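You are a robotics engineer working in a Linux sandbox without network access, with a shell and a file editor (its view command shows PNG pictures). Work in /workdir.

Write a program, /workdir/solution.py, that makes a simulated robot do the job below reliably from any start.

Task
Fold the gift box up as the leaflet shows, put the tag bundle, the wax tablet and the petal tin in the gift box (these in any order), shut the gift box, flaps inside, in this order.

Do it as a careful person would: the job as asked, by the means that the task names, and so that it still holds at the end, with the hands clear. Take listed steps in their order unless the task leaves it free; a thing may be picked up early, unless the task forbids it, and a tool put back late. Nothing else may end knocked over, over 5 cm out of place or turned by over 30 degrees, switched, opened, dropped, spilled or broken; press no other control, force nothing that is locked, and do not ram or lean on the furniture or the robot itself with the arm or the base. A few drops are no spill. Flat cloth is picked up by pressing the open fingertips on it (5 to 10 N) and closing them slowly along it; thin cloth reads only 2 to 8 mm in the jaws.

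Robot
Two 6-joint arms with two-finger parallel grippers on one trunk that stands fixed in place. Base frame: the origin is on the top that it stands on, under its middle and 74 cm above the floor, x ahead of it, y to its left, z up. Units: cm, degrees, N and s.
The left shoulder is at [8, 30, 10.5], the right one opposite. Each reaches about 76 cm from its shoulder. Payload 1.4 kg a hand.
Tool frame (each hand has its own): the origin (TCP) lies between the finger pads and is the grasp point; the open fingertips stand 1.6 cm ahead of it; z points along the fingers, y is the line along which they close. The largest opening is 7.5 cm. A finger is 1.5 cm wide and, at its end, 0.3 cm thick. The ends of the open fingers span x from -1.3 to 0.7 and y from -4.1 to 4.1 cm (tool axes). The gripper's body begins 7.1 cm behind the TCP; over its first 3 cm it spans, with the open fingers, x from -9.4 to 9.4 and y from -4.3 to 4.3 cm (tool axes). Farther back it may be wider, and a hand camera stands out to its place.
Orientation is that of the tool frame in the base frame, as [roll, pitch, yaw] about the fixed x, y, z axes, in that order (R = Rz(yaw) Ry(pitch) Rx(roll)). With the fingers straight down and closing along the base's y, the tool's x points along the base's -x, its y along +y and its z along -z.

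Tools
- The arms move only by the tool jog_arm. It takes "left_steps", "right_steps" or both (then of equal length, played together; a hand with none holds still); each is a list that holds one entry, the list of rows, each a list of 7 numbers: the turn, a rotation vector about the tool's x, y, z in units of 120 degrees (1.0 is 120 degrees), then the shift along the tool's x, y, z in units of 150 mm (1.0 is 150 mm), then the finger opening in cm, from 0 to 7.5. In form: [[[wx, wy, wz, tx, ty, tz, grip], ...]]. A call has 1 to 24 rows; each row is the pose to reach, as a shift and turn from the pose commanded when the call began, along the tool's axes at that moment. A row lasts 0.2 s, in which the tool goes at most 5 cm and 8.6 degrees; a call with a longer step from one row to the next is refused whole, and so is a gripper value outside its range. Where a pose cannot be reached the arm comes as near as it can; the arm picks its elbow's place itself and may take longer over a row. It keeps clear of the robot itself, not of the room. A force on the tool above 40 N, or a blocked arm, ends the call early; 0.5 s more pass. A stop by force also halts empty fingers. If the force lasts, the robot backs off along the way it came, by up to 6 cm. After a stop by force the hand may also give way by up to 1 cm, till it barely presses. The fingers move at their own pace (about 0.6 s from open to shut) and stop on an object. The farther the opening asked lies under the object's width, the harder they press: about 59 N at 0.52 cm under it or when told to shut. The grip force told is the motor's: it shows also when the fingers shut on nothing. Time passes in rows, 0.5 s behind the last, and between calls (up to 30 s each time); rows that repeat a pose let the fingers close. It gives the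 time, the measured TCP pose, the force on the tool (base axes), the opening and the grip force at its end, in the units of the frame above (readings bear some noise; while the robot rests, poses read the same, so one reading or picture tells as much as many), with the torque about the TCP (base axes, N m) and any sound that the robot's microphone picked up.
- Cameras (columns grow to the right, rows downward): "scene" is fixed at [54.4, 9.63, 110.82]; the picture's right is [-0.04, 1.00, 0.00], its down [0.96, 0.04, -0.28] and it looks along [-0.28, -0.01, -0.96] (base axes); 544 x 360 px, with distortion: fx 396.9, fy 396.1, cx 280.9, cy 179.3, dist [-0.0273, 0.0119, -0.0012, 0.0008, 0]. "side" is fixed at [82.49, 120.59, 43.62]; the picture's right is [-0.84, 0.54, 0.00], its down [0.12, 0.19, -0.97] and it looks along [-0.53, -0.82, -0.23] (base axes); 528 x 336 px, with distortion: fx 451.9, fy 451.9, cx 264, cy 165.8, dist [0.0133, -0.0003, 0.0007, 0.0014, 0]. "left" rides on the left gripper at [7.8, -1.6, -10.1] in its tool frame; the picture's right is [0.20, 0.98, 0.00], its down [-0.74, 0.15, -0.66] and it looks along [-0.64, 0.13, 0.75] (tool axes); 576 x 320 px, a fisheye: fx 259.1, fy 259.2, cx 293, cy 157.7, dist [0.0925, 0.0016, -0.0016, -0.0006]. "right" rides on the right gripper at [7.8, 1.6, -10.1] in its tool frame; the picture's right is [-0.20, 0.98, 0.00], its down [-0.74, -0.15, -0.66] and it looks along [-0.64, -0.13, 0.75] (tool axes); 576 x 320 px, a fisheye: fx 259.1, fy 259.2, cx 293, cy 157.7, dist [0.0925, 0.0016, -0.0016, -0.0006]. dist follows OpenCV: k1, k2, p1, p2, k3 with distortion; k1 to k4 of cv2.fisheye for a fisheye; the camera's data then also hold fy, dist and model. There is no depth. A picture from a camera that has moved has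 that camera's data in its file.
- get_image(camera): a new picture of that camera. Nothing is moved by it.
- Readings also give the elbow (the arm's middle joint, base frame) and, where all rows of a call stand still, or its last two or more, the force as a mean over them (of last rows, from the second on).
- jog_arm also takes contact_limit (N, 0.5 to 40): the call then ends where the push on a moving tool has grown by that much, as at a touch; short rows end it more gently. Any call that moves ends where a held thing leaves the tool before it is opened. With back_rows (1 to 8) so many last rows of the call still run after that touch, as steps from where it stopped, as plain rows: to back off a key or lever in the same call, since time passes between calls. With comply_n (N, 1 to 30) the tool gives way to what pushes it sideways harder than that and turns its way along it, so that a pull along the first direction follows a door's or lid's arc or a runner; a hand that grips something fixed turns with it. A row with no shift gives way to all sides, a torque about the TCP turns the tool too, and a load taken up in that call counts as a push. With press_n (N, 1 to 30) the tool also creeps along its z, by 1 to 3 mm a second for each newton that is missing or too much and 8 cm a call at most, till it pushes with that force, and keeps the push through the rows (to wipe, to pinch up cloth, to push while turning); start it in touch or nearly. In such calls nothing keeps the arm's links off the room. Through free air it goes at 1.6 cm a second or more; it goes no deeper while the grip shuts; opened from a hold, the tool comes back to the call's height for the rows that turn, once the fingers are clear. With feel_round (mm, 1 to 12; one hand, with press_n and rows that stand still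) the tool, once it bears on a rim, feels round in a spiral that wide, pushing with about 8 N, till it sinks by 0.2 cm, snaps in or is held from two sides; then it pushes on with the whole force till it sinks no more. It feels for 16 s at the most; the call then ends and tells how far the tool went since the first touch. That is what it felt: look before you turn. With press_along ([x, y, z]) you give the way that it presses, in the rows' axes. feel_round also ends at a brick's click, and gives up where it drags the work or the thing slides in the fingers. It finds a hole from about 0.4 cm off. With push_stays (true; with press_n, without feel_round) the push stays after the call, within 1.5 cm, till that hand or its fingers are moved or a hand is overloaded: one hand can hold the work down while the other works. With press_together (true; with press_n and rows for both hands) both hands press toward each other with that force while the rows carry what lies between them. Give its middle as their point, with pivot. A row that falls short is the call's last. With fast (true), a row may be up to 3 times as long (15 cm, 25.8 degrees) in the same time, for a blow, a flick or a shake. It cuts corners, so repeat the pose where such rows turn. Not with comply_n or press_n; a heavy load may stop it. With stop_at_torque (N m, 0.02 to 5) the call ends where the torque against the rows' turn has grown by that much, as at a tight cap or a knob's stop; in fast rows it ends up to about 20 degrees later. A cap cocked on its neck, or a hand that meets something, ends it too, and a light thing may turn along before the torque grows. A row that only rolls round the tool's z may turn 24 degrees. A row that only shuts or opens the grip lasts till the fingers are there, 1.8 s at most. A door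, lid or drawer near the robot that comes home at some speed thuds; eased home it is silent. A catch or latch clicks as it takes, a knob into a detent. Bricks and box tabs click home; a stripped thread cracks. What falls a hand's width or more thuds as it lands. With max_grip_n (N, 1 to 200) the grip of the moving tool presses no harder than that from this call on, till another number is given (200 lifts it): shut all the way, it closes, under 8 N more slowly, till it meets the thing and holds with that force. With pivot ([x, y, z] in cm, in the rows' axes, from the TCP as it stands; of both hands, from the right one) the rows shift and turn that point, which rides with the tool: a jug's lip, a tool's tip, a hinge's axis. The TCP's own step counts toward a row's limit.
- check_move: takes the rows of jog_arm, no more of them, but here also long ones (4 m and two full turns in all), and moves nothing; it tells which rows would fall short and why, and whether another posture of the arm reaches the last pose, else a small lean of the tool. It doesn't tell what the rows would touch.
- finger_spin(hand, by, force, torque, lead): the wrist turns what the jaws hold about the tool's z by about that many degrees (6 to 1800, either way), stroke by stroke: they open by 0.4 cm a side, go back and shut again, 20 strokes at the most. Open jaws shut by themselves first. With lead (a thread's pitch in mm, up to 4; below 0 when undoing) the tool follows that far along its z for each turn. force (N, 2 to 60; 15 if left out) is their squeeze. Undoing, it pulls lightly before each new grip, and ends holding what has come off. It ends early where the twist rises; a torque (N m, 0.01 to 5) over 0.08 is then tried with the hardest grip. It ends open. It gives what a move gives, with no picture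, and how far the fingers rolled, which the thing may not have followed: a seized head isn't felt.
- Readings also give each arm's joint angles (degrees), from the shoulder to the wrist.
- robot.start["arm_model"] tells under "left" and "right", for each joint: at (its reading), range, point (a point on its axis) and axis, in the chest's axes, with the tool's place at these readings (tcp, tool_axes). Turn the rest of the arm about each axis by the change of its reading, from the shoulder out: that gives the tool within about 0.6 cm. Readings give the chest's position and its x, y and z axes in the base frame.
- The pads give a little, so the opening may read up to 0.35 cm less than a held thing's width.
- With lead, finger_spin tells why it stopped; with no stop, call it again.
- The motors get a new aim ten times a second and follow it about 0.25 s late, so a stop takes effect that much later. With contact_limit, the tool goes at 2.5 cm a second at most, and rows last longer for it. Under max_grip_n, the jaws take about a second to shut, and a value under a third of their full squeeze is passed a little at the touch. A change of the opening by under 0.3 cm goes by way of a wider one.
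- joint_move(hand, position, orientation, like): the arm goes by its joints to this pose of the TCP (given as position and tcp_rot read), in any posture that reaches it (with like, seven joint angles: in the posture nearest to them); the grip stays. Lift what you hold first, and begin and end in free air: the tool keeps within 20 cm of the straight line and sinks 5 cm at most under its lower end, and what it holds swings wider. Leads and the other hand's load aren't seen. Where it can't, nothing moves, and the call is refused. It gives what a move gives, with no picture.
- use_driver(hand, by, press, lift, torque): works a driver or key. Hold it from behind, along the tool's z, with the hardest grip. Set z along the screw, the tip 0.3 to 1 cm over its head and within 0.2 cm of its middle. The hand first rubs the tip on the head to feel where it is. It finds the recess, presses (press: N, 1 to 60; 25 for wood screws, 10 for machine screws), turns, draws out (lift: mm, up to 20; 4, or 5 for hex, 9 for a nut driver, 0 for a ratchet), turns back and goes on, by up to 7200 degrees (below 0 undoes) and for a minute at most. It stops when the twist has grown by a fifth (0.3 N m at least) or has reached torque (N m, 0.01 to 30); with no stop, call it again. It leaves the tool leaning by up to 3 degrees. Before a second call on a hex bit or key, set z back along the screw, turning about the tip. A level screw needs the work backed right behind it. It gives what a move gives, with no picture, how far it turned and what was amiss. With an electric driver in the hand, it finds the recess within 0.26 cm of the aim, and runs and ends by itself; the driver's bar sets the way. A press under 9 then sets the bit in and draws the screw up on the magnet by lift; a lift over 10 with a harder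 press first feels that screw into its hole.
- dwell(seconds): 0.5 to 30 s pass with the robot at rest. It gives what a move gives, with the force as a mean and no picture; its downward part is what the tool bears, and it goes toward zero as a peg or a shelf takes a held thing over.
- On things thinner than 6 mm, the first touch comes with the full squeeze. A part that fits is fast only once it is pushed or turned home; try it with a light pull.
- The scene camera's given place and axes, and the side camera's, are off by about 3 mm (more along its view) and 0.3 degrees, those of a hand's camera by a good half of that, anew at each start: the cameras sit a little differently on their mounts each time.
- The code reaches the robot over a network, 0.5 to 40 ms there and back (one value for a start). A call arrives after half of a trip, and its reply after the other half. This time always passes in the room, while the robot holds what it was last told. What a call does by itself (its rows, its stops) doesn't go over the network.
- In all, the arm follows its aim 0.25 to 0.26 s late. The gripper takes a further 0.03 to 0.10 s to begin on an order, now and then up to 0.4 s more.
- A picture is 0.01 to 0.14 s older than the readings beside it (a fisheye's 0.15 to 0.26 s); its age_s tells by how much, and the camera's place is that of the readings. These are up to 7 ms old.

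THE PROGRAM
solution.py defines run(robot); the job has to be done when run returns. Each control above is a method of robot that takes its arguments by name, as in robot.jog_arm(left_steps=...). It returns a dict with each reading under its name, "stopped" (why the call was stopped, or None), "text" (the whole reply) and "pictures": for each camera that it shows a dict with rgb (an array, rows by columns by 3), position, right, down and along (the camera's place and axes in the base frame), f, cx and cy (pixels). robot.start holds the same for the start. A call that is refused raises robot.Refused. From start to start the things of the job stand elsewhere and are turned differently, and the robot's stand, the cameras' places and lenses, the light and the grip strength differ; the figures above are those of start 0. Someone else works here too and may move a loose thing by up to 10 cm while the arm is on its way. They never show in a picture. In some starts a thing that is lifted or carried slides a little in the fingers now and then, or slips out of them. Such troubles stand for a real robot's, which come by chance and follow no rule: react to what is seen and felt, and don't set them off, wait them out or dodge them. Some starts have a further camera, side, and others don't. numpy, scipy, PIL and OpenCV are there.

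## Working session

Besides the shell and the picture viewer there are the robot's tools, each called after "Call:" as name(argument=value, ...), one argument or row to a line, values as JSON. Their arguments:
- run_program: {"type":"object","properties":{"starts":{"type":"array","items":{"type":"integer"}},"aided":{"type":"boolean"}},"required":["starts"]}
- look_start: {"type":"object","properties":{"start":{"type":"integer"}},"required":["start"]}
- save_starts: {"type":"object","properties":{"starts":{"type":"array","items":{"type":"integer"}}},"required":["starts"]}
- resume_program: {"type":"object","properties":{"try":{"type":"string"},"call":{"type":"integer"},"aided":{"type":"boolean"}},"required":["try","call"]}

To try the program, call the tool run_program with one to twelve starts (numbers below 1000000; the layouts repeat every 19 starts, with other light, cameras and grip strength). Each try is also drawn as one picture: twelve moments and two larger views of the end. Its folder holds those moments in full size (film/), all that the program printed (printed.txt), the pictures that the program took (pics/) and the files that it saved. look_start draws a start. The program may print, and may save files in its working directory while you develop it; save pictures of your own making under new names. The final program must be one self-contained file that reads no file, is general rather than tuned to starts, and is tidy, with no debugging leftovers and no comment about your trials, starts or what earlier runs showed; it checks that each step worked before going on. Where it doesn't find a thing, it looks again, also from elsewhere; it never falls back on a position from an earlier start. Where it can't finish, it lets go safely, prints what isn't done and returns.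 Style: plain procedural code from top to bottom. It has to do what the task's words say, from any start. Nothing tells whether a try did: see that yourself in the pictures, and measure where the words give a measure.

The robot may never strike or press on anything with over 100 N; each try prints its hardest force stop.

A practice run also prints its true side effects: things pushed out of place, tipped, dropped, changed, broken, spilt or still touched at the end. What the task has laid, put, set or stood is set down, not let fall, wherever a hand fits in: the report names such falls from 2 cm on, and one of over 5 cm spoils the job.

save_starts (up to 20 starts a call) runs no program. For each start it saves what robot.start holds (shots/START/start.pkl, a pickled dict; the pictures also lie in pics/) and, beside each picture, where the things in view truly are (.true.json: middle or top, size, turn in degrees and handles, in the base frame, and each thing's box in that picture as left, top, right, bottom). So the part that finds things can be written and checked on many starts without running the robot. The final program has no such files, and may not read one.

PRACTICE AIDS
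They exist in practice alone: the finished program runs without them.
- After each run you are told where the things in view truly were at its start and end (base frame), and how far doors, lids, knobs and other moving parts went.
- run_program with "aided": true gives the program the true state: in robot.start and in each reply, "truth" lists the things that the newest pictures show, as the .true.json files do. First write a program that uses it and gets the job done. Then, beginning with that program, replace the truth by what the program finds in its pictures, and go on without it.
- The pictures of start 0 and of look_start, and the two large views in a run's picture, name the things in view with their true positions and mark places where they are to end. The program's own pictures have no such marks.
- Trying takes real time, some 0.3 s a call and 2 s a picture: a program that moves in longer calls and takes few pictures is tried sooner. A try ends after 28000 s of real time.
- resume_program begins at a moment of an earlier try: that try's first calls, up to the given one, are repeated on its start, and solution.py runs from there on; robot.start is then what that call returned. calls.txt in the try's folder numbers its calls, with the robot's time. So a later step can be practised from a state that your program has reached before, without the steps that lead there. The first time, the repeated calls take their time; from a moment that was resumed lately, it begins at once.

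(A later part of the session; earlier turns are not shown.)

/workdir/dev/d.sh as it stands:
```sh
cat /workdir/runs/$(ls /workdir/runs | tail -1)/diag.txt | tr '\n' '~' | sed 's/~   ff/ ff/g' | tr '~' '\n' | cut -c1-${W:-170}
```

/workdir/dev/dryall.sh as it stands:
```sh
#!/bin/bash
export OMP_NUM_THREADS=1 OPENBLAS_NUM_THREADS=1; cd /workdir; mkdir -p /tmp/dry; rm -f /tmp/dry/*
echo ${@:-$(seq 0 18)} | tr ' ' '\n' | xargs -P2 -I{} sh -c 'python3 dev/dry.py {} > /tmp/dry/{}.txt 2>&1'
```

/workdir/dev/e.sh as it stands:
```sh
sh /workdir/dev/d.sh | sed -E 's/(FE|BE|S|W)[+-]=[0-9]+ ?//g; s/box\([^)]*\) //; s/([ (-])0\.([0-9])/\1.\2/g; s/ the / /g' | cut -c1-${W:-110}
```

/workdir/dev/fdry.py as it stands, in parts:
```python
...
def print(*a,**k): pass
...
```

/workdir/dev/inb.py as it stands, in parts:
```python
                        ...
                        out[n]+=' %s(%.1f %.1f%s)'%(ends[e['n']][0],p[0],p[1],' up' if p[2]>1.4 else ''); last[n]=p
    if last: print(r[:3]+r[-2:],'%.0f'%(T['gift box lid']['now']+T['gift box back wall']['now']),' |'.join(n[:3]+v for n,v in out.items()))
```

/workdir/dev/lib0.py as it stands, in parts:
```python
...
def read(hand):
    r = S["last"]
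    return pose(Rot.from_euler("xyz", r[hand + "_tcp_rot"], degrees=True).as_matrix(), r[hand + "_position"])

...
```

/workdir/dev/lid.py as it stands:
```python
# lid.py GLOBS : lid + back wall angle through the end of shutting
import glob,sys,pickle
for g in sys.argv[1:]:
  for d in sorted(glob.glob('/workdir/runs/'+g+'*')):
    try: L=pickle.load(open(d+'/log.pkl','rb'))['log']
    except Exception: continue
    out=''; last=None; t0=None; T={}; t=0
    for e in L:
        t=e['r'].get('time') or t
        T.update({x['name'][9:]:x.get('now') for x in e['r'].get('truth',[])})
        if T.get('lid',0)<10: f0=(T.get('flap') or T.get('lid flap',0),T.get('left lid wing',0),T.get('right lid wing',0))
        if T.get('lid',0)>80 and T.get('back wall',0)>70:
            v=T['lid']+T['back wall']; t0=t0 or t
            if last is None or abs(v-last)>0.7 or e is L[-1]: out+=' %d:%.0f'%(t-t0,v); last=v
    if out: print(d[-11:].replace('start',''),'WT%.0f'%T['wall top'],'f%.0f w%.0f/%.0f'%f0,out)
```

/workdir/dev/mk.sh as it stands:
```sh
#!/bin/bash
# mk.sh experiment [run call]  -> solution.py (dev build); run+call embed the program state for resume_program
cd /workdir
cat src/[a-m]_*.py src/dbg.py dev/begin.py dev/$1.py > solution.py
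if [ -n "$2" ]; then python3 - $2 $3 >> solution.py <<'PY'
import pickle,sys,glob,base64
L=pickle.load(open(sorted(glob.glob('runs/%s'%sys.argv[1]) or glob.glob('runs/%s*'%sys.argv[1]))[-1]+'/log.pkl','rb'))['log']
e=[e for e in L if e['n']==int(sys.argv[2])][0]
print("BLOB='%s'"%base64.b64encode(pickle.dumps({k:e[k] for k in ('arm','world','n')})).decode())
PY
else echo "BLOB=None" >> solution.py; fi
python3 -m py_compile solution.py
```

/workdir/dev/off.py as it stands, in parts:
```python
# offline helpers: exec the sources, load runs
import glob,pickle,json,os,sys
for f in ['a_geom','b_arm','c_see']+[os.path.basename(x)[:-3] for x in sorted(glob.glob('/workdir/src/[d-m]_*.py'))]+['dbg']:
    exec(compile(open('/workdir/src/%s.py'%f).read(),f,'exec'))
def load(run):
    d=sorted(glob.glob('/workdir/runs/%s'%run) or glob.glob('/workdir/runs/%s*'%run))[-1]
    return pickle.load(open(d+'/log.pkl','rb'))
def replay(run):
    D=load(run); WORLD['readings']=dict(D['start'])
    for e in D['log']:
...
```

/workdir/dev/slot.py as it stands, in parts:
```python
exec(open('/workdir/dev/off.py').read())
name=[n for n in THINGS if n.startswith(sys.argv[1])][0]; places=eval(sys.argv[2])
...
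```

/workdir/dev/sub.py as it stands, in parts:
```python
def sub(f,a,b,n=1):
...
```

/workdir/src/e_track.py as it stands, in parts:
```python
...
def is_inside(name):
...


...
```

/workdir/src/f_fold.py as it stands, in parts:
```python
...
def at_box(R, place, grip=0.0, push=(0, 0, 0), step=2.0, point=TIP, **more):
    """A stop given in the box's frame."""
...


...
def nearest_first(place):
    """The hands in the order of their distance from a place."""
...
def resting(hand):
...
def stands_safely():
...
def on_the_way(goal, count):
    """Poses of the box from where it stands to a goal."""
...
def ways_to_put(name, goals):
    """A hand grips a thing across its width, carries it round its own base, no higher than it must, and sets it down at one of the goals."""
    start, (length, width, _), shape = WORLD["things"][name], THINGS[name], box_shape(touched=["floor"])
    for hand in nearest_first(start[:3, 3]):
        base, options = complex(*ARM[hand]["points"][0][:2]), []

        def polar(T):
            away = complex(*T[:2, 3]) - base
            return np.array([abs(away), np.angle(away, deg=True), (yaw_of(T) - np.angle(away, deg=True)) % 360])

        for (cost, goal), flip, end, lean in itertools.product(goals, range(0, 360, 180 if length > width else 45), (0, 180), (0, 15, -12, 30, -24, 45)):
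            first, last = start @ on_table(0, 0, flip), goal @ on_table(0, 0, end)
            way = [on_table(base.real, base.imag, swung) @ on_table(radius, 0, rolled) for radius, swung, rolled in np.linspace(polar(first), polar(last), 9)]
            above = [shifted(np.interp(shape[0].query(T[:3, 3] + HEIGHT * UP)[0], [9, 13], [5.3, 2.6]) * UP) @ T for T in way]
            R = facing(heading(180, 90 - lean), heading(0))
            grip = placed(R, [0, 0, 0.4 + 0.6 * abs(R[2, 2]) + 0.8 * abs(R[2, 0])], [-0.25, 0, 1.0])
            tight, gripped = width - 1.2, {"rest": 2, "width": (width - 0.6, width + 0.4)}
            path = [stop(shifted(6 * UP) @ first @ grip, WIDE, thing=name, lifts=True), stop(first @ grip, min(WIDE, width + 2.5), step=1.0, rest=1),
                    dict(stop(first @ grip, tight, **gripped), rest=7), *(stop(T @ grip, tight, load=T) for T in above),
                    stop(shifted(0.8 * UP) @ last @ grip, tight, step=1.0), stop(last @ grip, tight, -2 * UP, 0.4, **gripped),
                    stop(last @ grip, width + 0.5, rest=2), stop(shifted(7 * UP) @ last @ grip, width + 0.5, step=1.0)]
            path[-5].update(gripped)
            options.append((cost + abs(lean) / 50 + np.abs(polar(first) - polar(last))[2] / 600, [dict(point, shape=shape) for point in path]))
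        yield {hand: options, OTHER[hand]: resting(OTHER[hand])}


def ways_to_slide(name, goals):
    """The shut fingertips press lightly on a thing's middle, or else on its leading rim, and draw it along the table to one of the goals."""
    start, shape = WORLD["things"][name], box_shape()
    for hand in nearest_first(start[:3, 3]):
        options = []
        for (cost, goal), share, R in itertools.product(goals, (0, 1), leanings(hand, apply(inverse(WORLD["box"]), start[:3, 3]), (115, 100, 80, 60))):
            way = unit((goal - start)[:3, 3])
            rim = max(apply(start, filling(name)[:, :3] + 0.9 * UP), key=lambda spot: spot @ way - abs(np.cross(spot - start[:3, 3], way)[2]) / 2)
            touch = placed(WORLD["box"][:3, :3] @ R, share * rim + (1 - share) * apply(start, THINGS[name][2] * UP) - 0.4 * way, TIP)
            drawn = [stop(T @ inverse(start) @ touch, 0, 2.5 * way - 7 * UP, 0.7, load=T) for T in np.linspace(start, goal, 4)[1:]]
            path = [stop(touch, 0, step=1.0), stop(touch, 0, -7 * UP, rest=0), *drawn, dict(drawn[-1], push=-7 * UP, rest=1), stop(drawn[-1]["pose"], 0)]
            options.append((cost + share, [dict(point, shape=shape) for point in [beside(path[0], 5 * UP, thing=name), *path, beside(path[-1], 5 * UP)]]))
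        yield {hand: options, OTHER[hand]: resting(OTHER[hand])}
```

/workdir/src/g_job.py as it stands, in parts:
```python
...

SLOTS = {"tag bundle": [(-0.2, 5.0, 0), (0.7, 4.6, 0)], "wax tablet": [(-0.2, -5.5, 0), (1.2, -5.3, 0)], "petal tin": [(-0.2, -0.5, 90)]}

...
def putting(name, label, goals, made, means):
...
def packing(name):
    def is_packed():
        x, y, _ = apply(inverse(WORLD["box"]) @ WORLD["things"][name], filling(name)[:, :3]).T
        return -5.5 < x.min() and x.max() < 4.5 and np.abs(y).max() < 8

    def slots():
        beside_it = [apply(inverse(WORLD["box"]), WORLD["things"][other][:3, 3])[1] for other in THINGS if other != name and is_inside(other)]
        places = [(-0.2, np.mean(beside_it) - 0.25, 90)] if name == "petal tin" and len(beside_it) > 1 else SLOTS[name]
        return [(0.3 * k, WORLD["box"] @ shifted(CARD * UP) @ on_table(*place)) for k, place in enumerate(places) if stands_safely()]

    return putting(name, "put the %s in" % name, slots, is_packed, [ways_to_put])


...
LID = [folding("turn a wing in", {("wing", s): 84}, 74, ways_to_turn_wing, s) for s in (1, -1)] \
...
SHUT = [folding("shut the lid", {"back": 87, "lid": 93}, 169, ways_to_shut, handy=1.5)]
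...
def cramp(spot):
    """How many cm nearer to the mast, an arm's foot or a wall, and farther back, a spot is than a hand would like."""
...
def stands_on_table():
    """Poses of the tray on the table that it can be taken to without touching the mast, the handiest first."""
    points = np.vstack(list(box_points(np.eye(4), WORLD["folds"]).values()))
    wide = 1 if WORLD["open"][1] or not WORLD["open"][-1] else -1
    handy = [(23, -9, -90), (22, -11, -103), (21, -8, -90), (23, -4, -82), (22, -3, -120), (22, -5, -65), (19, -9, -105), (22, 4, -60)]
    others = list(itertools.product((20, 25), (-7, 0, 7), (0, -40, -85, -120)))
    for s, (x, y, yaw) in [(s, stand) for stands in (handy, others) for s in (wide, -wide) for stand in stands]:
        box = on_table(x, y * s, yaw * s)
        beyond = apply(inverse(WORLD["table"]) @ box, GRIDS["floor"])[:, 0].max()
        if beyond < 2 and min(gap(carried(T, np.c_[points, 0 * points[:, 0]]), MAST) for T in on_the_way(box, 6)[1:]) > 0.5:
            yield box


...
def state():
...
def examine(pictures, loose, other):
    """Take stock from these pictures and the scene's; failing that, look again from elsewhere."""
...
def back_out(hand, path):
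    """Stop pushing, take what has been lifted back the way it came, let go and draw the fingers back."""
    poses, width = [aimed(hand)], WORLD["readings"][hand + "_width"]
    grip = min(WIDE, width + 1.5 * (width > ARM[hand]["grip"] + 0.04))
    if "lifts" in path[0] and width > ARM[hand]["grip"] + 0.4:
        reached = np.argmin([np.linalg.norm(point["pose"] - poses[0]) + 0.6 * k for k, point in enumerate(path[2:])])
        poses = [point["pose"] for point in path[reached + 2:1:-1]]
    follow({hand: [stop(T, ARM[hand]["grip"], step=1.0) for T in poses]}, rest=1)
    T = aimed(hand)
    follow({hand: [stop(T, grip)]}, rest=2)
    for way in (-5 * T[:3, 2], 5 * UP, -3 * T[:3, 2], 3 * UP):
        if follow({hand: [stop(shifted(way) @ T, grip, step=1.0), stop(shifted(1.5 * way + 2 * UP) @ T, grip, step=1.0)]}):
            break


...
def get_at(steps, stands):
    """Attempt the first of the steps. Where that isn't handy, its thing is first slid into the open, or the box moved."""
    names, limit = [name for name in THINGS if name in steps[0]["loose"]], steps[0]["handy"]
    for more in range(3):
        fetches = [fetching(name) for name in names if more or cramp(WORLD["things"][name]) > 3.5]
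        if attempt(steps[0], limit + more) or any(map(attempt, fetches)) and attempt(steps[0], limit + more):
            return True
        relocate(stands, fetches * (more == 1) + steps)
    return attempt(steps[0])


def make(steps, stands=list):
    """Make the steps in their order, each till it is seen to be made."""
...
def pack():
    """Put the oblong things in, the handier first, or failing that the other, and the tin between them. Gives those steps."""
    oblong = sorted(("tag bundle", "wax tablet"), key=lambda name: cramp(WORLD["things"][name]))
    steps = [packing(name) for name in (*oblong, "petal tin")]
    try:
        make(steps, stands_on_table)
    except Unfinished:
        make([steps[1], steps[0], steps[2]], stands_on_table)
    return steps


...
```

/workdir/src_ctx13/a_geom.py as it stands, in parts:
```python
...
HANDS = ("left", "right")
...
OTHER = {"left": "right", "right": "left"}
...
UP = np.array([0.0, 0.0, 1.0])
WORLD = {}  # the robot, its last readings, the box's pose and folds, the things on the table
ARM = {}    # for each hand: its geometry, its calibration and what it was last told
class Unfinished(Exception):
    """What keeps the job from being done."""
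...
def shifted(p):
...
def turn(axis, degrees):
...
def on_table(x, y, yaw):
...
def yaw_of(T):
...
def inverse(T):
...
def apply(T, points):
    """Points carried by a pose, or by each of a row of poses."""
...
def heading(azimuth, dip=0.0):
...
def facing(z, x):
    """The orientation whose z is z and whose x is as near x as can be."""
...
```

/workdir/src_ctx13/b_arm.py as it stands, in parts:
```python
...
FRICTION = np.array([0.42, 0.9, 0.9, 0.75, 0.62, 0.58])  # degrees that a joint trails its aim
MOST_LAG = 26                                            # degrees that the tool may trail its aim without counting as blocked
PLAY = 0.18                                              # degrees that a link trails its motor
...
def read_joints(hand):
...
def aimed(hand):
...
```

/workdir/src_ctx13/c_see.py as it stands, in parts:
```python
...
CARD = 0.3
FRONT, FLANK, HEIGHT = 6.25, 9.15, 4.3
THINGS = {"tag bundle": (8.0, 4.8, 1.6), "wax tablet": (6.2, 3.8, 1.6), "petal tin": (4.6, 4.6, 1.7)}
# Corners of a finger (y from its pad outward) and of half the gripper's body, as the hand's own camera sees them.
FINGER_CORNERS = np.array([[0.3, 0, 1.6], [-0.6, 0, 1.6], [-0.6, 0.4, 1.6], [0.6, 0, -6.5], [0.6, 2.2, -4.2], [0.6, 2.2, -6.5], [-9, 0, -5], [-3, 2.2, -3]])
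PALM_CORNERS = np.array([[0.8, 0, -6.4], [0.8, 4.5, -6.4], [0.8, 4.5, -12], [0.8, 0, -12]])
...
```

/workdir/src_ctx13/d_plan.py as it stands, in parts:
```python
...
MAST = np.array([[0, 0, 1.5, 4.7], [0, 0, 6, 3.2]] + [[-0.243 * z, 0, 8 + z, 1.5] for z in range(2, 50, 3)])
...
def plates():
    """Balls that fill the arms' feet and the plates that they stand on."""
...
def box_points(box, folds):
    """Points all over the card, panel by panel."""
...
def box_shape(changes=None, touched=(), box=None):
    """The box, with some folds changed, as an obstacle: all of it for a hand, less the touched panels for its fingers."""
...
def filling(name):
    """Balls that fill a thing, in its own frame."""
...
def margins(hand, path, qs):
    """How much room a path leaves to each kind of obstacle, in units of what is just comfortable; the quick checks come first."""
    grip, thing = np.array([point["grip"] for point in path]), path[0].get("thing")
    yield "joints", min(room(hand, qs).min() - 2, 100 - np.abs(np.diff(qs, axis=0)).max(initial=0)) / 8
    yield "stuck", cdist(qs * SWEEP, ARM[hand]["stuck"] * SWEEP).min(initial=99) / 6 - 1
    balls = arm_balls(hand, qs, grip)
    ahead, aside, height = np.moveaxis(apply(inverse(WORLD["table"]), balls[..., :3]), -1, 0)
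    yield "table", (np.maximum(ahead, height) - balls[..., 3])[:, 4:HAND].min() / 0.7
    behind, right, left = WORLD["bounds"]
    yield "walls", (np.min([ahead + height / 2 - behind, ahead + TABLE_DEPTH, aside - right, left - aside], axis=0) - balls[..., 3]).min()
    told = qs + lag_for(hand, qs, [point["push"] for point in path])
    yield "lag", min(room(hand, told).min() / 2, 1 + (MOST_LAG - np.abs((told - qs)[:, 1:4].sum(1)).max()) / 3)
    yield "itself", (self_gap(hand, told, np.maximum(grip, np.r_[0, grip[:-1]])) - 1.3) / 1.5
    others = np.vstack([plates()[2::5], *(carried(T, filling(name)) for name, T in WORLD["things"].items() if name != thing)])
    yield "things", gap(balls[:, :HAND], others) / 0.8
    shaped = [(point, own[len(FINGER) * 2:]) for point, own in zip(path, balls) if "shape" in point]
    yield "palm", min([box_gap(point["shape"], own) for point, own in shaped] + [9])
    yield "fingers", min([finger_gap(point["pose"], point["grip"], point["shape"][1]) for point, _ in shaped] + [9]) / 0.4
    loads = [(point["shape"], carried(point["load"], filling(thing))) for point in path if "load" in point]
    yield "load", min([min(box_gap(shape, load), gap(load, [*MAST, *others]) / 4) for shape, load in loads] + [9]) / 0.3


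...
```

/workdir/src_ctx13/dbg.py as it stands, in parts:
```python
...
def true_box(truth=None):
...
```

```bash
cd /workdir; cat runs/073_start73/diag.txt | sed -E 's/(FE|S|W|BE)[+-]=[0-9]+ ?//g; s/([ (-])0\.([0-9])/\1.\2/g; s/ the / /g' | sed -n '/PLAN put/,/PLAN shut lid [01]/p' | grep -v rehearse | cut -c1-150 | head -70; grep -h "see BW,LID\|see LID" runs/073_*/diag.txt | grep -v "BW=[1-5]" | cut -c1-150 | grep BW,
```

```text
PLAN put wax tablet in inf
PLAN move box within reach 2.24 | l az-90 dip90 cam90 joints .1 lag 1.3 | r az-108 dip71 cam79 joints 1.2 | gap 5.0
[462] see  .94 sll(-.0 -.1 .1) ERR box(-.02 -.22 -.3)
[463]   2: box(.0 .2 .3) | l tip(6.0 -.2 2.3) d(.2 .1 .0) F(1 -2 2) w2.18
[464]   3: box(.1 .2 .3) IW=92 | l tip(5.9 -.3 2.3) d(.1 -.0 -.0) F(-1 -2 3) w0.95
[466]   9: box(-15.3 3.7 -166.7) BW=40 | l tip(6.2 -.2 2.5) d(-.2 -.1 .2) F(1 -1 4) w0.92
[467]   10: box(-15.3 3.7 -166.7) | l tip(6.4 -.1 2.5) d(.0 -.0 .2) F(-7 2 -1) w2.83
[468]   11: box(-15.3 3.7 -166.7) | l tip(6.5 -.0 8.5) d(.1 .1 .2) F(-9 1 -3) w2.83
[472] see box .91 sll(.1 .3 -.4) ERR box(.08 .17 -.4)
[472] after move box within reach: box(-.1 -.2 .4) FW=89 WT=88 IW=91 FLAP=73 
PLAN put wax tablet in 1.32 | r az55 dip90 cam-125 fingers 1.0 | l az66 dip69 cam-121 joints 1.5 | gap 20.7
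[475] see wax .90 slr(.0 .0 .0) ERR box(.13 .21 -.1) wax(-.3 -.2 -0)
[476]   2: box(-.1 -.2 .1) | r tip(38.9 -20.2 .2) d(-.1 .1 -.2) F(-1 2 2) w6.30
[477]   3: box(-.1 -.2 .1) | r tip(39.0 -20.1 .3) d(-.0 .1 -.1) F(5 2 -0) w3.77
[479]   12: box(-.1 -.2 .1) | r tip(1.6 -5.1 5.8) d(.2 .0 .1) F(5 -3 -3) w3.77
[480]   14: box(-.1 -.2 .1) | r tip(1.5 -5.0 .6) d(.0 .1 -.1) F(-0 1 5) w3.77
[481]   15: box(-.1 -.3 -.1) | r tip(1.5 -4.9 .6) d(.1 .1 -.1) F(-3 3 -0) w4.35
[482]   16: box(-.1 -.3 -.1) | r tip(1.6 -4.8 7.8) d(.1 .2 .1) F(1 -0 -3) w4.35
[485] see wax .92 slr(.3 -.1 -.3) ERR box(.09 .25 .1) wax(.0 -.3 0)
[485] after put wax tablet in: box(-.1 -.3 -.1) FW=89 WT=88 IW=91 FLAP=73 
PLAN put tag bundle in 1.65 | r az103 dip90 cam-77 itself .8 fingers 1.5 | l az65 dip69 cam-121 joints 1.5 | gap 16.3
   share .85
   share .84
[488] see tag .84 slr(.0 .4 .2) ERR box(.05 .17 .2) tag(-.5 .3 -1)
[489]   2: box(-.1 -.2 -.2) | r tip(27.9 -17.9 .3) d(-.1 -.0 -.1) F(-0 -0 4)
[490]   3: box(-.1 -.2 -.2) | r tip(28.1 -17.7 .4) d(.1 .1 -.0) F(2 2 2) w4.73
[492]   12: box(-.1 -.2 .0) | r tip(1.1 4.8 5.9) d(.2 -.0 .2) F(4 -5 -3) w4.73
[493]   14: box(-.1 -.2 -.1) BW=39 | r tip(1.0 5.3 2.1) d(.1 .5 1.4) F(-1 1 13) w4.74
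[494]   15: box(-.0 -.3 -.2) | r tip(1.0 4.9 .4) d(.1 -.0 -.3) F(-2 2 2) w5.36
[495]   16: box(-.0 -.3 -.2) | r tip(.7 5.0 7.7) d(-.1 .1 -.0) F(-0 0 -3) w5.36
[498] see tag .91 slr(.1 -.1 -.3) ERR box(.05 .27 -.1) tag(-.4 -.1 -2)
[498] after put tag bundle in: box(-.1 -.3 .1) FW=89 WT=88 IW=91 FLAP=73 
PLAN put petal tin in inf
PLAN move box within reach 2.04 | l az-90 dip90 cam90 joints .1 things 1.3 | r az60 dip71 cam-114 joints 1.2 | gap 5.2
[502] see  .89 sll(.1 -.0 -.0) ERR box(.03 .13 -.4)
[503]   2: box(-.0 -.1 .4) | l tip(5.6 .1 2.0) d(-.4 -.0 -.4) F(-0 -0 0) w2.21
[504]   3: box(-.4 -.1 .2) IW=92 BW=38 | l tip(6.2 .2 2.1) d(-.1 .1 -.2) F(-2 0 -0) w0.91
[506]   9: box(-23.7 5.0 87.6) tilt17 FW=91 BW=20 LID=-4 | l tip(6.2 -1.5 3.7) d(1.5 4.8 1.4) F(12 6 14) w3.41
   FAILED
[514] see box .95 moved(-.8 1.6 .5) sll(-.0 .2 -.3) ERR box(.02 .21 -.3) wax(.5 -.6 -2)
[514] after move box within reach: box(-.0 -.2 .3) FW=89 WT=86 IW=93 BW=34 FLAP=73 
PLAN put petal tin in inf
PLAN get petal tin into open 1.80 | l az-81 dip78 cam-81 joints 1.4 palm .6 | r az59 dip71 cam-114 joints 1.2 | gap 39.6
[517] see pet .94 sll(.0 .0 .0) ERR box(.02 .21 -.0) wax(.5 -.6 -2) pet(-.1 .2 -8)
[518]   3: box(-.0 -.2 .0) LID=-1 | l tip(-26.2 14.1 1.5) d(-.1 .1 -.2) F(-1 0 10) w3.19
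[519]   7: box(-.0 -.2 .2) | l tip(-20.7 12.0 1.5) d(-.1 .6 -.2) F(-4 -2 6)
[520]   9: box(-.0 -.2 .2) | l tip(-20.5 11.7 6.6) d(.0 .3 -.1) F(-0 -1 -2)
[523] see pet .94 sll(.3 .3 .2) ERR box(-.01 .19 -.1) wax(.5 -.6 -2) pet(.1 .2 -7)
[523] after get petal tin into open: box(.0 -.2 .1) FW=89 WT=86 IW=93 BW=34 FLAP=73 
PLAN put petal tin in inf
PLAN move box within reach .54 | r az90 dip90 cam-90 | l az65 dip69 cam-121 joints 1.5 | gap 23.2
[526] see  .93 slr(.1 .0 .0) ERR box(-.09 .23 .1) wax(.6 -.6 -2)
[527]   2: box(.1 -.2 -.1) | r tip(5.8 .5 2.3) d(-.1 .2 .0) F(0 -0 2) w2.24
[528]   3: box(.1 -.2 -.1) IW=94 | r tip(5.8 .5 2.3) d(-.1 .3 .0) F(-1 4 1) w0.92
[529]   9: box(6.8 -4.5 -37.3) | r tip(5.7 .3 2.3) d(.2 .3 .0) F(-2 3 6) w0.92
[530]   10: box(6.8 -4.5 -37.3) | r tip(5.5 .1 2.4) d(-.1 .1 .1) F(-2 3 1) w2.82
[531]   11: box(6.8 -4.5 -37.3) | r tip(5.4 .3 8.5) d(-.2 .3 .2) F(0 0 -3) w2.82
[534] see box .84 slr(.3 -.1 -.2) ERR box(-.19 .17 -.1) wax(.7 -.5 -1)
[534] after move box within reach: box(.2 -.2 .1) FW=89 WT=86 IW=93 BW=34 FLAP=73 
PLAN put petal tin in inf
PLAN get petal tin into open .54 | l az117 dip90 cam-63 | r az97 dip71 cam-77 joints 1.2 | gap 36.5
   share .83
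   share .83
[537] see pet .82 sll(.1 .1 .1) ERR box(-.10 .09 -.2) wax(.6 -.4 -1) pet(.0 -.1 -3)
[538]   2: | l tip(-31.7 -3.9 .5) d(-.1 -.1 .1) F(0 -0 3) w7.17
[539]   3: | l tip(-31.6 -3.9 .4) d(-.0 -.1 .0) F(1 3 1) w4.49
[540]   12: | l tip(-28.1 -4.2 5.3) d(-.0 -.2 .1) F(-2 -1 -3) w4.49
[541]   14: | l tip(-28.1 -4.1 .5) d(-.0 -.2 .0) F(-1 2 5) w4.49
[542]   15: | l tip(-28.2 -4.2 .4) d(-.1 -.2 -.0) F(1 4 -0) w5.09
[543]   16: | l tip(-28.1 -4.1 7.5) d(-.0 -.1 .0) F(-1 1 -3) w5.09
[623] see BW,LID 0.93 BW=88 LID=93 sll(-0.1 0.5 -0.2) slr(-0.1 0.1 0.1) ERR box(-0.24 0.13 0.0) BE+ 84/89 tag(0.6 0.9 -14) wax(0.0 -1.4 -3) pet(-1.3 0
[576] see BW,LID 0.96 BW=83 LID=89 moved(3.2 -0.3 -2.6) sll(0.2 -0.0 0.2) slr(-0.2 0.1 0.0) ERR box(0.18 -0.26 0.1) FLAP 63/90 BE+ 83/89
[580] see BW,LID 0.93 BW=84 LID=87 moved(2.8 -0.1 -3.3) sll(0.2 0.1 0.3) slr(-0.3 -0.0 0.1) ERR box(0.33 -0.38 -0.2) FLAP 66/91 BE+ 83/89
[626] see BW,LID 0.90 BW=86 LID=92 slr(-0.1 -0.4 -0.0) sll(-0.3 -0.1 0.3) ERR box(-0.04 0.04 0.2) BE- 83/89
[645] see BW,LID 0.96 BW=87 LID=84 moved(1.4 0.1 0.1) sll(0.0 0.2 0.1) slr(-0.2 0.1 0.2) ERR box(-0.03 -0.01 0.1)
[556] see BW,LID 0.95 BW=86 LID=84 moved(1.0 0.3 -0.5) sll(0.1 0.2 0.1) slr(-0.1 0.1 0.1) ERR box(-0.05 -0.16 0.2) BE+ 84/89
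[614] see BW,LID 0.91 BW=85 LID=87 sll(0.1 0.1 -0.0) slr(-0.2 0.0 0.1) ERR box(0.26 -0.06 0.5) BE+ 84/89
[624] see BW,LID 0.90 BW=85 LID=87 moved(0.7 -0.2 0.4) slr(0.1 -0.3 0.2) sll(-0.1 0.1 0.1) ERR box(-0.25 0.00 0.4)
[577] see BW,LID 0.95 BW=87 LID=86 moved(1.6 0.6 0.3) sll(-0.1 0.2 -0.1) slr(-0.0 0.1 0.2) ERR box(0.15 0.09 0.6) LID 86/92
[550] see BW,LID 0.95 BW=88 LID=90 slr(-0.2 -0.3 -0.2) sll(-0.3 -0.1 0.2) ERR box(-0.47 -0.12 -0.2) BE- 83/89 BE+ 84/89 wax(0.7 0.0 -1)
[537] see BW,LID 0.97 BW=87 LID=86 moved(1.2 0.2 0.2) sll(-0.3 0.1 -0.1) slr(-0.1 -0.0 0.1) ERR box(0.02 -0.02 0.2) BE+ 84/89 wax(1.4 -0.1 -1)
```

```bash
cd /workdir; cat > /tmp/t.py <<'E'
exec(open('/workdir/dev/off.py').read())
for e in replay('073_start73'):
    if e['n'] in (502,504,505,506,507,508,514):
        B=true_box(); print(e['n'],B[:2,3],'%.0f'%yaw_of(B),{x['name']:x['centre'] for x in e['r']['truth'] if x['name'] in('petal tin','gift box lid flap','gift box lid','gift box')},read_joints('left').round(0),ARM['left']['aim'].round(0))
    if e['n']==502: S=state()
    if e['n']==506: G=aimed('left')
    if e['n']==504: G0=aimed('left')
    if e['n']==514: break
WORLD.update(S); goal=G@inverse(G0)@WORLD['box']; print(goal[:2,3],yaw_of(goal))
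import matplotlib; matplotlib.use('Agg'); import matplotlib.pyplot as plt
P=np.vstack(list(box_points(np.eye(4), WORLD["folds"]).values()))
plt.figure(figsize=(6,5))
for T in on_the_way(goal,3): q=apply(T,P); plt.plot(q[:,1],-q[:,0],'.',ms=1)
for b in list(plates())+list(MAST[:3])+[[*WORLD['things']['petal tin'][:3,3],2.3]]: plt.gca().add_patch(plt.Circle((b[1],-b[0]),b[3],fill=False))
plt.axis('equal'); plt.savefig('v/a.png',dpi=80)
E
python3 /tmp/t.py; ls runs/073_start73/pics | grep -E "^5(0|1)" | head
```

```text
502 [21.65 -4.75] -65 {'gift box': [21.6, -4.7, 0.2], 'petal tin': [24.1, 25.5, 0.9], 'gift box lid': [15.6, 8.0, 6.5]} [ 70.  39.  57.  85.  88. -79.] [ 70.  39.  57.  85.  89. -79.]
504 [21.5  -4.38] -65 {'gift box': [21.5, -4.4, 0.2], 'petal tin': [24.1, 25.5, 0.9], 'gift box lid': [15.4, 8.5, 6.3]} [ 70.  39.  71.  71.  89. -79.] [ 70.  39.  71.  71.  89. -79.]
505 [19.88 13.25] 5 {'gift box': [19.9, 13.2, 1.8], 'petal tin': [24.1, 25.5, 0.9], 'gift box lid': [5.5, 11.2, 7.9]} [ 44.  16. 106.  66.  93.  -8.] [ 34.   1. 123.  57.  89.  39.]
506 [16.3  18.85] 23 {'gift box': [16.3, 18.9, 3.4], 'petal tin': [24.1, 25.5, 0.9], 'gift box lid': [3.0, 12.0, 9.3]} [ 35.   1. 122.  65.  97.  13.] [ 34.   1. 123.  57.  89.  39.]
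507 [22.55  1.45] -25 {'gift box': [22.6, 1.4, 0.5], 'petal tin': [24.1, 25.5, 0.9], 'gift box lid': [9.5, 7.8, 6.3]} [ 61.  34.  79.  70.  90. -47.] [ 70.  39.  71.  71.  89. -79.]
508 [22.67 -3.45] -64 {'gift box': [22.7, -3.5, 0.6], 'petal tin': [24.1, 25.5, 0.9], 'gift box lid': [16.5, 9.6, 6.5]} [ 70.  38.  71.  72.  89. -79.] [ 70.  39.  71.  71.  89. -79.]
514 [22.69 -3.43] -64 {'gift box': [22.7, -3.4, 0.2], 'petal tin': [24.1, 25.5, 0.9], 'gift box lid flap': [14.4, 13.6, 10.5], 'gift box lid': [16.3, 9.8, 5.7]} [ 0. 10. 76. 75. 90.  0.] [ 1. 10. 76. 74. 89.  1.]
[22.88  9.  ] 90.35798101673781
503_left.json
503_left.png
506_scene.json
506_scene.png
508_right.json
508_right.png
509_scene.json
509_scene.png
517_right.json
517_right.pngTraceback (most recent call last):
  File "/tmp/t.py", line 10, in <module>
    import matplotlib; matplotlib.use('Agg'); import matplotlib.pyplot as plt
    ^^^^^^^^^^^^^^^^^
ModuleNotFoundError: No module named 'matplotlib'
```

```bash
cd /workdir; python3 - <<'E'
exec(open('/workdir/dev/sub.py').read())
sub('b', 'MOST_LAG = 26 ', 'MOST_LAG = 23 ')
sub('d', '1 + (MOST_LAG - np.abs((told - qs)[:, 1:4].sum(1)).max()) / 3)', '1 + (MOST_LAG - np.abs((told - qs)[:, 1:4].sum(1)).max()) / 2)')
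sub('g', 'for T in on_the_way(box, 6)[1:]) > 0.5', 'for T in on_the_way(box, 20)[3:]) > 0.5')
sub('g', 'width + 1.5 * (width > ARM[hand]["grip"] + 0.04))', 'width + 1.5 * (0.05 < width < 3 or width > ARM[hand]["grip"] + 0.04))')
sub('g', 'SLOTS = {"tag bundle": [(-0.2, 5.0, 0), (0.7, 4.6, 0)], "wax tablet": [(-0.2, -5.5, 0), (1.2, -5.3, 0)], "petal tin": [(-0.2, -0.5, 90)]}',
 'SLOTS = {"tag bundle": (-0.6, 4.6, 0), "wax tablet": (-0.4, -5.1, 0), "petal tin": (-0.3, -0.6, 90)}')
sub('g', '''        return -5.5 < x.min() and x.max() < 4.5 and np.abs(y).max() < 8

    def slots():
        beside_it = [apply(inverse(WORLD["box"]), WORLD["things"][other][:3, 3])[1] for other in THINGS if other != name and is_inside(other)]
        places = [(-0.2, np.mean(beside_it) - 0.25, 90)] if name == "petal tin" and len(beside_it) > 1 else SLOTS[name]
        return [(0.3 * k, WORLD["box"] @ shifted(CARD * UP) @ on_table(*place)) for k, place in enumerate(places) if stands_safely()]

    return putting(name, "put the %s in" % name, slots, is_packed, [ways_to_put])
''', '''        return -5.5 < x.min() and x.max() < 4.2 and np.abs(y).max() < 8

    def slots():
        x, y, yaw = SLOTS[name]
        if name not in OBLONG and all(map(is_inside, OBLONG)):
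            y = (y + np.mean(aisle())) / 2
        return [(0, WORLD["box"] @ shifted(CARD * UP) @ on_table(x, y, yaw))] * bool(stands_safely())

    return putting(name, "put the %s in" % name, slots, is_packed, [ways_to_put])


def aisle():
    """Where along the box the two oblong things face each other."""
    middles = np.array([apply(inverse(WORLD["box"]), WORLD["things"][name][:3, 3])[1] for name in OBLONG])
    return middles - np.sign(middles) * [THINGS[name][1] / 2 for name in OBLONG]


def spreading():
    def expect():
        for name, now, wanted in zip(OBLONG, aisle(), (2.9, -3.9)):
            WORLD["things"] = {**WORLD["things"], name: shifted((wanted - now) * WORLD["box"][:3, 1]) @ WORLD["things"][name]}

    return {"label": "make room for the tin", "ways": ways_to_spread, "expect": expect, "loose": OBLONG, "handy": 3.0,
            "made": lambda: is_inside("petal tin") or np.ptp(aisle()) > 6.1 and all(map(is_inside, OBLONG))}
''')
sub('g', '''    oblong = sorted(("tag bundle", "wax tablet"), key=lambda name: cramp(WORLD["things"][name]))
    steps = [packing(name) for name in (*oblong, "petal tin")]
    try:
        make(steps, stands_on_table)
    except Unfinished:
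        make([steps[1], steps[0], steps[2]], stands_on_table)
    return steps
''', '''    first, second, tin = map(packing, [*sorted(OBLONG, key=lambda name: cramp(WORLD["things"][name])), "petal tin"])
    try:
        make([first, second, spreading(), tin], stands_on_table)
    except Unfinished:
        make([second, first, tin], stands_on_table)
    return [first, second, tin]
''')
sub('g', '''[name for name in THINGS if name in steps[0]["loose"]], steps[0]["handy"]''', '''[name for name in THINGS if name in steps[0]["loose"] and not is_inside(name)], steps[0]["handy"]''')
sub('d', '''    grip, thing = np.array([point["grip"] for point in path]), path[0].get("thing")''', '''    grip, handled = np.array([point["grip"] for point in path]), path[0].get("handled", [])''')
sub('d', '''if name != thing)])''', '''if name not in handled)])''')
sub('d', '''filling(thing))) for point in path''', '''filling(handled[0]))) for point in path''')
sub('f', '''WIDE, thing=name, lifts=True)''', '''WIDE, handled=[name], lifts=True)''')
sub('f', '''5 * UP, thing=name)''', '''5 * UP, handled=[name])''')
sub('f', '''def ways_to_slide(name, goals):''', '''def ways_to_spread():
    """The fingers go down between the two oblong things and open, which pushes them apart."""
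    shape, options = box_shape(touched=["floor"]), []
    for end, lean in itertools.product((0, 180), (0, 15, -12, 30, -24)):
        R = turn(UP, end) @ facing(heading(180, 90 - lean), heading(0))
        options.append((abs(lean) / 50, [at_box(R, [-0.4, -0.5, z], grip, step=1.0, rest=1, shape=shape, handled=OBLONG)
                                         for z, grip in ((7, 2), (1, 2), (1, 4.3), (1, 5.5), (1, 4.5), (7, 4.5))]))
    for hand in nearest_first(WORLD["box"][:3, 3]):
        yield {hand: options, OTHER[hand]: resting(OTHER[hand])}


def ways_to_slide(name, goals):''')
sub('c', '''"petal tin": (4.6, 4.6, 1.7)}
''', '''"petal tin": (4.6, 4.6, 1.7)}
OBLONG = ["tag bundle", "wax tablet"]
''')
E
grep -n '"thing"\|thing=' src/*.py; sed -n 200,270p src/d_plan.py; grep -n "after\|PLAN" runs/073_start82/diag.txt | tail -16 | cut -c1-70; cat dev/begin.py dev/all.py
```

```text
def detours(first, last, is_free):
    """Ways between two postures: free ways are grown from both, and each new one is joined to the nearest from the other end."""
    chance, trees = np.random.default_rng(0), {1: [[first]], -1: [[last]]}

    def nearest(end, q):
        return min(trees[end], key=lambda way: np.linalg.norm((way[-1] - q) * SWEEP) + 5 * len(way))

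    for end in 500 * [1, -1]:
        q = first + (last - first) * chance.random() + chance.normal([0, -8, -5, 0, 0, 0], [15, 15, 20, 20, 15, 25])
        way = nearest(end, q)
        q += (way[-1] - q) * chance.uniform(0, 0.8)
        if is_free([way[-1], q]):
            trees[end].append(way + [q])
            yield (way + [q] + nearest(-end, q)[::-1])[::end]


def postures_along(way):
    return np.vstack([np.linspace(a, b, 2 + int(np.abs((b - a) * SWEEP).max() / 4)) for a, b in zip(way, way[1:])])


def reach(hand, goal, limit=IMPOSSIBLE):
    """Swing a hand through free air to a stop, by the shortest way found that keeps clear, if that costs less than the limit.
    An arm that is held up goes back, and keeps away from that posture from then on."""
    first, last, grip = ARM[hand]["aim"], joints_for(hand, goal["pose"]), max(goal["grip"], ARM[hand]["grip"])
    if np.abs(first - last).max() < 0.5 and goal["grip"] == ARM[hand]["grip"]:
        return True
    other, shape = both_ways(OTHER[hand], [here(OTHER[hand])]), box_shape()

    def leeway(qs):
        path = [stop(T, grip, shape=shape) for T in true_pose(hand, qs)]
        for name, margin in margins(hand, path, qs):
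            yield margin / {"joints": 1, "stuck": 1, "walls": 1, "fingers": 4}.get(name, 2)
        yield (arms_gap(both_ways(hand, path), other) - 1) / 2

    def cost_of(way, most=IMPOSSIBLE):
        qs = postures_along(way)
        cost = len(qs) / 80
        for margin, allowance in zip(leeway(qs), allowances):
            cost += strain(margin + allowance)
            if cost > most:
                break
        return cost

    allowances = [max(0, 0.1 - min(ends)) for ends in zip(leeway(first[None]), leeway(last[None]))]
    raised = [[joints_for(hand, shifted(height * UP) @ true_pose(hand, q)) for q in (first, last)] for height in (5, 10, 16)]
    ways = [[first, last]] + [[first, *way, last] for a, b in raised for way in ([a], [b], [a, b], [a, ARM[hand]["home"], b])]
    best = (np.inf, None)
    for count, way in enumerate(itertools.chain(ways, detours(first, last, lambda way: cost_of(way) < 5))):
        best = min(best, (cost_of(way, best[0]), way), key=lambda option: option[0])
        if best[0] < min(1.5 + count / 16, IMPOSSIBLE):
            break
    if best[0] > 4: print("   reach", hand, "%.1f" % best[0])  # DEV
    if best[0] > limit:
        return False
    if not swing(hand, best[1][1:], goal["grip"]):
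        qs, q = postures_along(best[1]), read_joints(hand)
        ARM[hand]["stuck"] = np.vstack([ARM[hand]["stuck"], q])
        swing(hand, qs[max(0, cdist([q], qs).argmin() - 1)::-1], goal["grip"])
        return False
    miss = between(chain(hand, last)[0], read_pose(hand))
    if np.linalg.norm(miss[:3]) > 0.8 or np.linalg.norm(miss[3:]) > 2:
        print("   resync", hand, miss)  # DEV
        ARM[hand]["told"] = ARM[hand]["told"] @ nudge(miss)
        return follow({hand: [goal]}, rest=1)
    return True
274:PLAN move the petal tin aside 2.21 | l az125 dip90 cam-55 itself 0
285:[470] after move the petal tin aside: FE+=90 FE-=90 BE+=84 S+=89 F
286:PLAN move the box within reach 0.55 | r az90 dip75 cam-90 | l az10
294:[481] after move the box within reach: FE+=90 FE-=90 BE+=84 S+=89 
295:PLAN put the petal tin in inf
296:PLAN get the petal tin into the open 3.93 | l az146 dip75 cam-34 p
298:PLAN   anew inf
299:PLAN get the petal tin into the open 3.10 | l az128 dip75 cam-52 p
308:[498] after get the petal tin into the open: FE+=90 FE-=90 BE+=84 
309:PLAN put the petal tin in 0.97 | r az38 dip90 cam-142 joints 1.1 |
318:[510] after put the petal tin in: FE+=90 FE-=90 BE+=84 S+=89 FW=89
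319:PLAN shut the lid inf
321:PLAN move the box within reach 0.52 | r az90 dip75 cam-90 | l az60
329:[521] after move the box within reach: FE+=90 FE-=90 BE+=84 S+=89 
330:PLAN shut the lid 0.61 | l az0 dip38 cam-90 | r az180 dip68 cam-90
355:[556] after shut the lid: box(0.0 0.2 -0.2) FE+=90 FE-=90 BE+=89 S
import builtins
DIAG=open('diag.txt','w')
def print(*a,**k):
    builtins.print(*a,**k,file=DIAG); DIAG.flush()
    if str(a[0]).startswith(('Not done','Done','cpu')): builtins.print(*a)
_run=run; _survey=survey
def survey(robot):
    if BLOB: load_state(robot,BLOB); resume()
    else: _survey(robot)
    after_survey()
def resume(): pass
def after_survey(): pass
def run(robot):
    t=time.process_time()
    try: _run(robot)
    except Exception as e:
        import traceback; print(traceback.format_exc()); print('Not done: CRASH',repr(e))
    finally: dump(robot); print("cpu %.0f calls %d time %.0f"%(time.process_time()-t,len(LOG),WORLD["readings"]["time"]))
def sync():
    WORLD['box']=true_box(); WORLD['folds']={**WORLD['folds'],**true_folds()}; WORLD['things']={**WORLD['things'],**true_things()}
def wait(t): note(WORLD['robot'].dwell(seconds=t))
_look=look
def look(camera):
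    p=_look(camera); p['n']=LOG[-1]['n']; return p
```

```bash
cd /workdir; grep "after\|PLAN" runs/073_start82/diag.txt | tail -28 | head -14 | cut -c1-70; N=$(grep "after press" runs/073_start82/diag.txt | tail -1 | sed -E 's/\[([0-9]+)\].*/\1/'); echo $N; cat > dev/x58.py <<'E'
def after_survey():
    examine([], ["front","top","inner"], WORLD["folds"])
    for h in HANDS: ARM[h]['failed']=[]
    make(pack() + LID + SHUT, stands_on_table)
    raise Unfinished('test done')
E
dev/mk.sh x58 073_start82 $N; (nohup dev/dryall.sh > /dev/null 2>&1 &)
```

```text
[407] after turn the flap in: FE+=90 FE-=90 BE+=84 S+=89 FW=89 WT=88 I
PLAN press the tabs home 0.44 | r az-90 dip90 cam0 | l az103 dip70 cam
[418] after press the tabs home: box(-0.0 -0.1 -0.0) FE+=90 FE-=90 BE+
PLAN put the tag bundle in 1.15 | r az150 dip90 cam-30 fingers 1.5 | l
[430] after put the tag bundle in: FE+=90 FE-=90 BE+=84 S+=89 FW=89 WT
PLAN put the wax tablet in 2.24 | r az82 dip75 cam-98 walls 0.8 itself
[443] after put the wax tablet in: FE+=90 FE-=90 BE+=84 S+=89 FW=89 WT
PLAN put the petal tin in inf
PLAN move the petal tin aside 1.31 | l az90 dip90 cam-90 | r az102 dip
PLAN   anew inf
PLAN move the petal tin aside 1.31 | l az71 dip90 cam-109 | r az102 di
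[458] after move the petal tin aside: FE+=90 FE-=90 BE+=84 S+=89 FW=89
PLAN move the petal tin aside 2.21 | l az125 dip90 cam-55 itself 0.9 |
[470] after move the petal tin aside: FE+=90 FE-=90 BE+=84 S+=89 FW=89
418
```

Call:
resume_program(
  try="073_start82",
  call=418,
  aided=true,
)

```text
start 82: the program ran to its end; ended at 1700 s after 181 calls; force stops 0; side effects: none; picture: runs/074_start82/film.png
truly, at the start (base frame, cm): gift box middle [18.5, -9.0, 0.2], turned 89.0 degrees; tag bundle middle [24.5, -36.4, 0.8], turned -45.0 degrees; gift box inside top [18.3, -9.0, 0.3], turned 89.0 degrees; wax tablet middle [17.9, -48.0, 0.8], turned -111.0 degrees; petal tin middle [17.5, 13.9, 0.9], turned -156.0 degrees; gift box left front ear middle [26.8, -20.5, 0.2], turned to -0.0 degrees (shut 90.0, open 0.0); gift box inner wall middle [31.8, -9.3, 0.2], turned to -0.0 degrees (shut 90.0, open 0.0); gift box wall top middle [29.4, -9.3, 0.2], turned to -0.0 degrees (shut 90.0, open 0.0); gift box left side middle [18.2, -20.3, 0.2], turned to 0.0 degrees (shut 90.0, open 0.0); gift box front wall middle [26.9, -9.2, 0.2], turned to -0.0 degrees (shut 90.0, open 0.0); gift box right front ear middle [27.3, 2.1, 0.2], turned to -0.0 degrees (shut 90.0, open 0.0); gift box left back ear middle [9.8, -20.1, 0.2], turned to 0.0 degrees (shut 90.0, open 0.0); gift box right side middle [18.7, 2.3, 0.2], turned to 0.0 degrees (shut 90.0, open 0.0); gift box back wall middle [10.0, -8.8, 0.2], turned to -0.0 degrees (shut 90.0, open 0.0); gift box left lid wing middle [1.6, -18.9, 0.2], turned to 0.0 degrees (shut 90.0, open 0.0); gift box right back ear middle [10.4, 2.5, 0.2], turned to 0.0 degrees (shut 90.0, open 0.0)
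truly, at the end (base frame, cm): gift box middle [22.0, 3.8, 0.2], turned 29.0 degrees; tag bundle middle [26.6, 6.1, 1.1], turned 29.0 degrees; gift box inside top [21.9, 3.9, 0.3], turned 29.0 degrees; wax tablet middle [16.8, 1.1, 1.1], turned 29.0 degrees; petal tin middle [24.2, 28.5, 0.9], turned 115.0 degrees; gift box right lid wing middle [22.9, 20.2, 7.4], turned to 85.5 degrees (shut 90.0, open 0.0); gift box right back ear middle [24.9, 12.5, 2.3], turned to 83.8 degrees (shut 90.0, open 0.0); gift box right side middle [30.0, 8.3, 2.3], turned to 89.1 degrees (shut 90.0, open 0.0); gift box lid flap middle [12.8, 20.1, 10.8], turned to 71.9 degrees (shut 90.0, open 0.0); gift box lid middle [14.9, 16.4, 5.9], turned to -0.4 degrees (shut 90.0, open 0.0); gift box right front ear middle [30.6, 1.8, 2.3], turned to 89.5 degrees (shut 90.0, open 0.0); gift box back wall middle [18.1, 10.8, 1.4], turned to 35.2 degrees (shut 90.0, open 0.0); gift box wall top middle [24.9, -1.4, 4.5], turned to 85.5 degrees (shut 90.0, open 0.0); gift box front wall middle [25.1, -1.7, 2.3], turned to 89.3 degrees (shut 90.0, open 0.0); gift box inner wall middle [24.7, -1.1, 2.4], turned to 93.5 degrees (shut 90.0, open 0.0); gift box left front ear middle [19.3, -4.6, 2.3], turned to 89.5 degrees (shut 90.0, open 0.0)
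truly, parts that move: gift box left front ear turns from 90 (shut) to 0 (open) degrees: -0 at the start, -13.3 to 140.2 on the way, 89.5 at the end; gift box inner wall turns from 90 (shut) to 0 (open) degrees: -0 at the start, -1.5 to 110.8 on the way, 93.5 at the end; gift box wall top turns from 90 (shut) to 0 (open) degrees: -0 at the start, -0 to 98.8 on the way, 85.5 at the end; gift box left side turns from 90 (shut) to 0 (open) degrees: 0 at the start, 0 to 140.7 on the way, 89.1 at the end; gift box front wall turns from 90 (shut) to 0 (open) degrees: -0 at the start, -0.4 to 93 on the way, 89.3 at the end; gift box right front ear turns from 90 (shut) to 0 (open) degrees: -0 at the start, -13.1 to 139.8 on the way, 89.5 at the end; gift box left back ear turns from 90 (shut) to 0 (open) degrees: 0 at the start, -13.3 to 139.4 on the way, 83.8 at the end; gift box right side turns from 90 (shut) to 0 (open) degrees: 0 at the start, 0 to 140.6 on the way, 89.1 at the end
Not done: could not put the petal tin in.
cpu 128 calls 181 time 1700
```

```bash
cd /workdir; W=130 sh dev/e.sh | sed -n '/PLAN make room/,/after make room/p'; python3 dev/inb.py 074; python3 dev/lid.py 074
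```

```text
PLAN make room for tin .37 | r az180 dip90 cam-0 | l az102 dip70 cam-79 joints 1.5 | gap 23.4
[447] see tag,wax .94 slr(.2 .1 .2) ERR tag(.1 -.1 -1) wax(.0 -.0 -0)
[448]   1: | r tip(-.5 -.4 7.0) d(-.1 .0 -.0) F(-1 1 3) w2.01
[449]   2: | r tip(-.5 -.4 1.0) d(-.1 -.0 .0) F(1 0 3) w2.01
[450]   3: | r tip(-.2 -.4 .9) d(.2 -.0 -.1) F(4 -2 0) w4.36
[451]   4: | r tip(-.3 -.5 .9) d(.0 -.1 -.1) F(-0 1 -2) w5.55
[452]   5: | r tip(-.3 -.4 .9) d(.0 -.1 -.1) F(0 -0 -2) w4.73
[453]   6: | r tip(-.4 -.4 7.0) d(-.1 .0 .0) F(1 1 -3) w4.49
[456] see tag,wax .93 slr(-.0 .3 .3) ERR tag(-.0 -.5 -0) wax(.0 -.1 -2)
[456] after make room for tin: FW=89 WT=90 IW=89 BW=36 FLAP=72 
07482 35 tag aim(-0.6 4.6) see(-0.6 4.6) p(0.1 4.4) m(0.2 5.2) |wax aim(-0.4 -5.1) see(-0.4 -5.1) p(-0.3 -5.0) m(-0.3 -5.8) |pet
```

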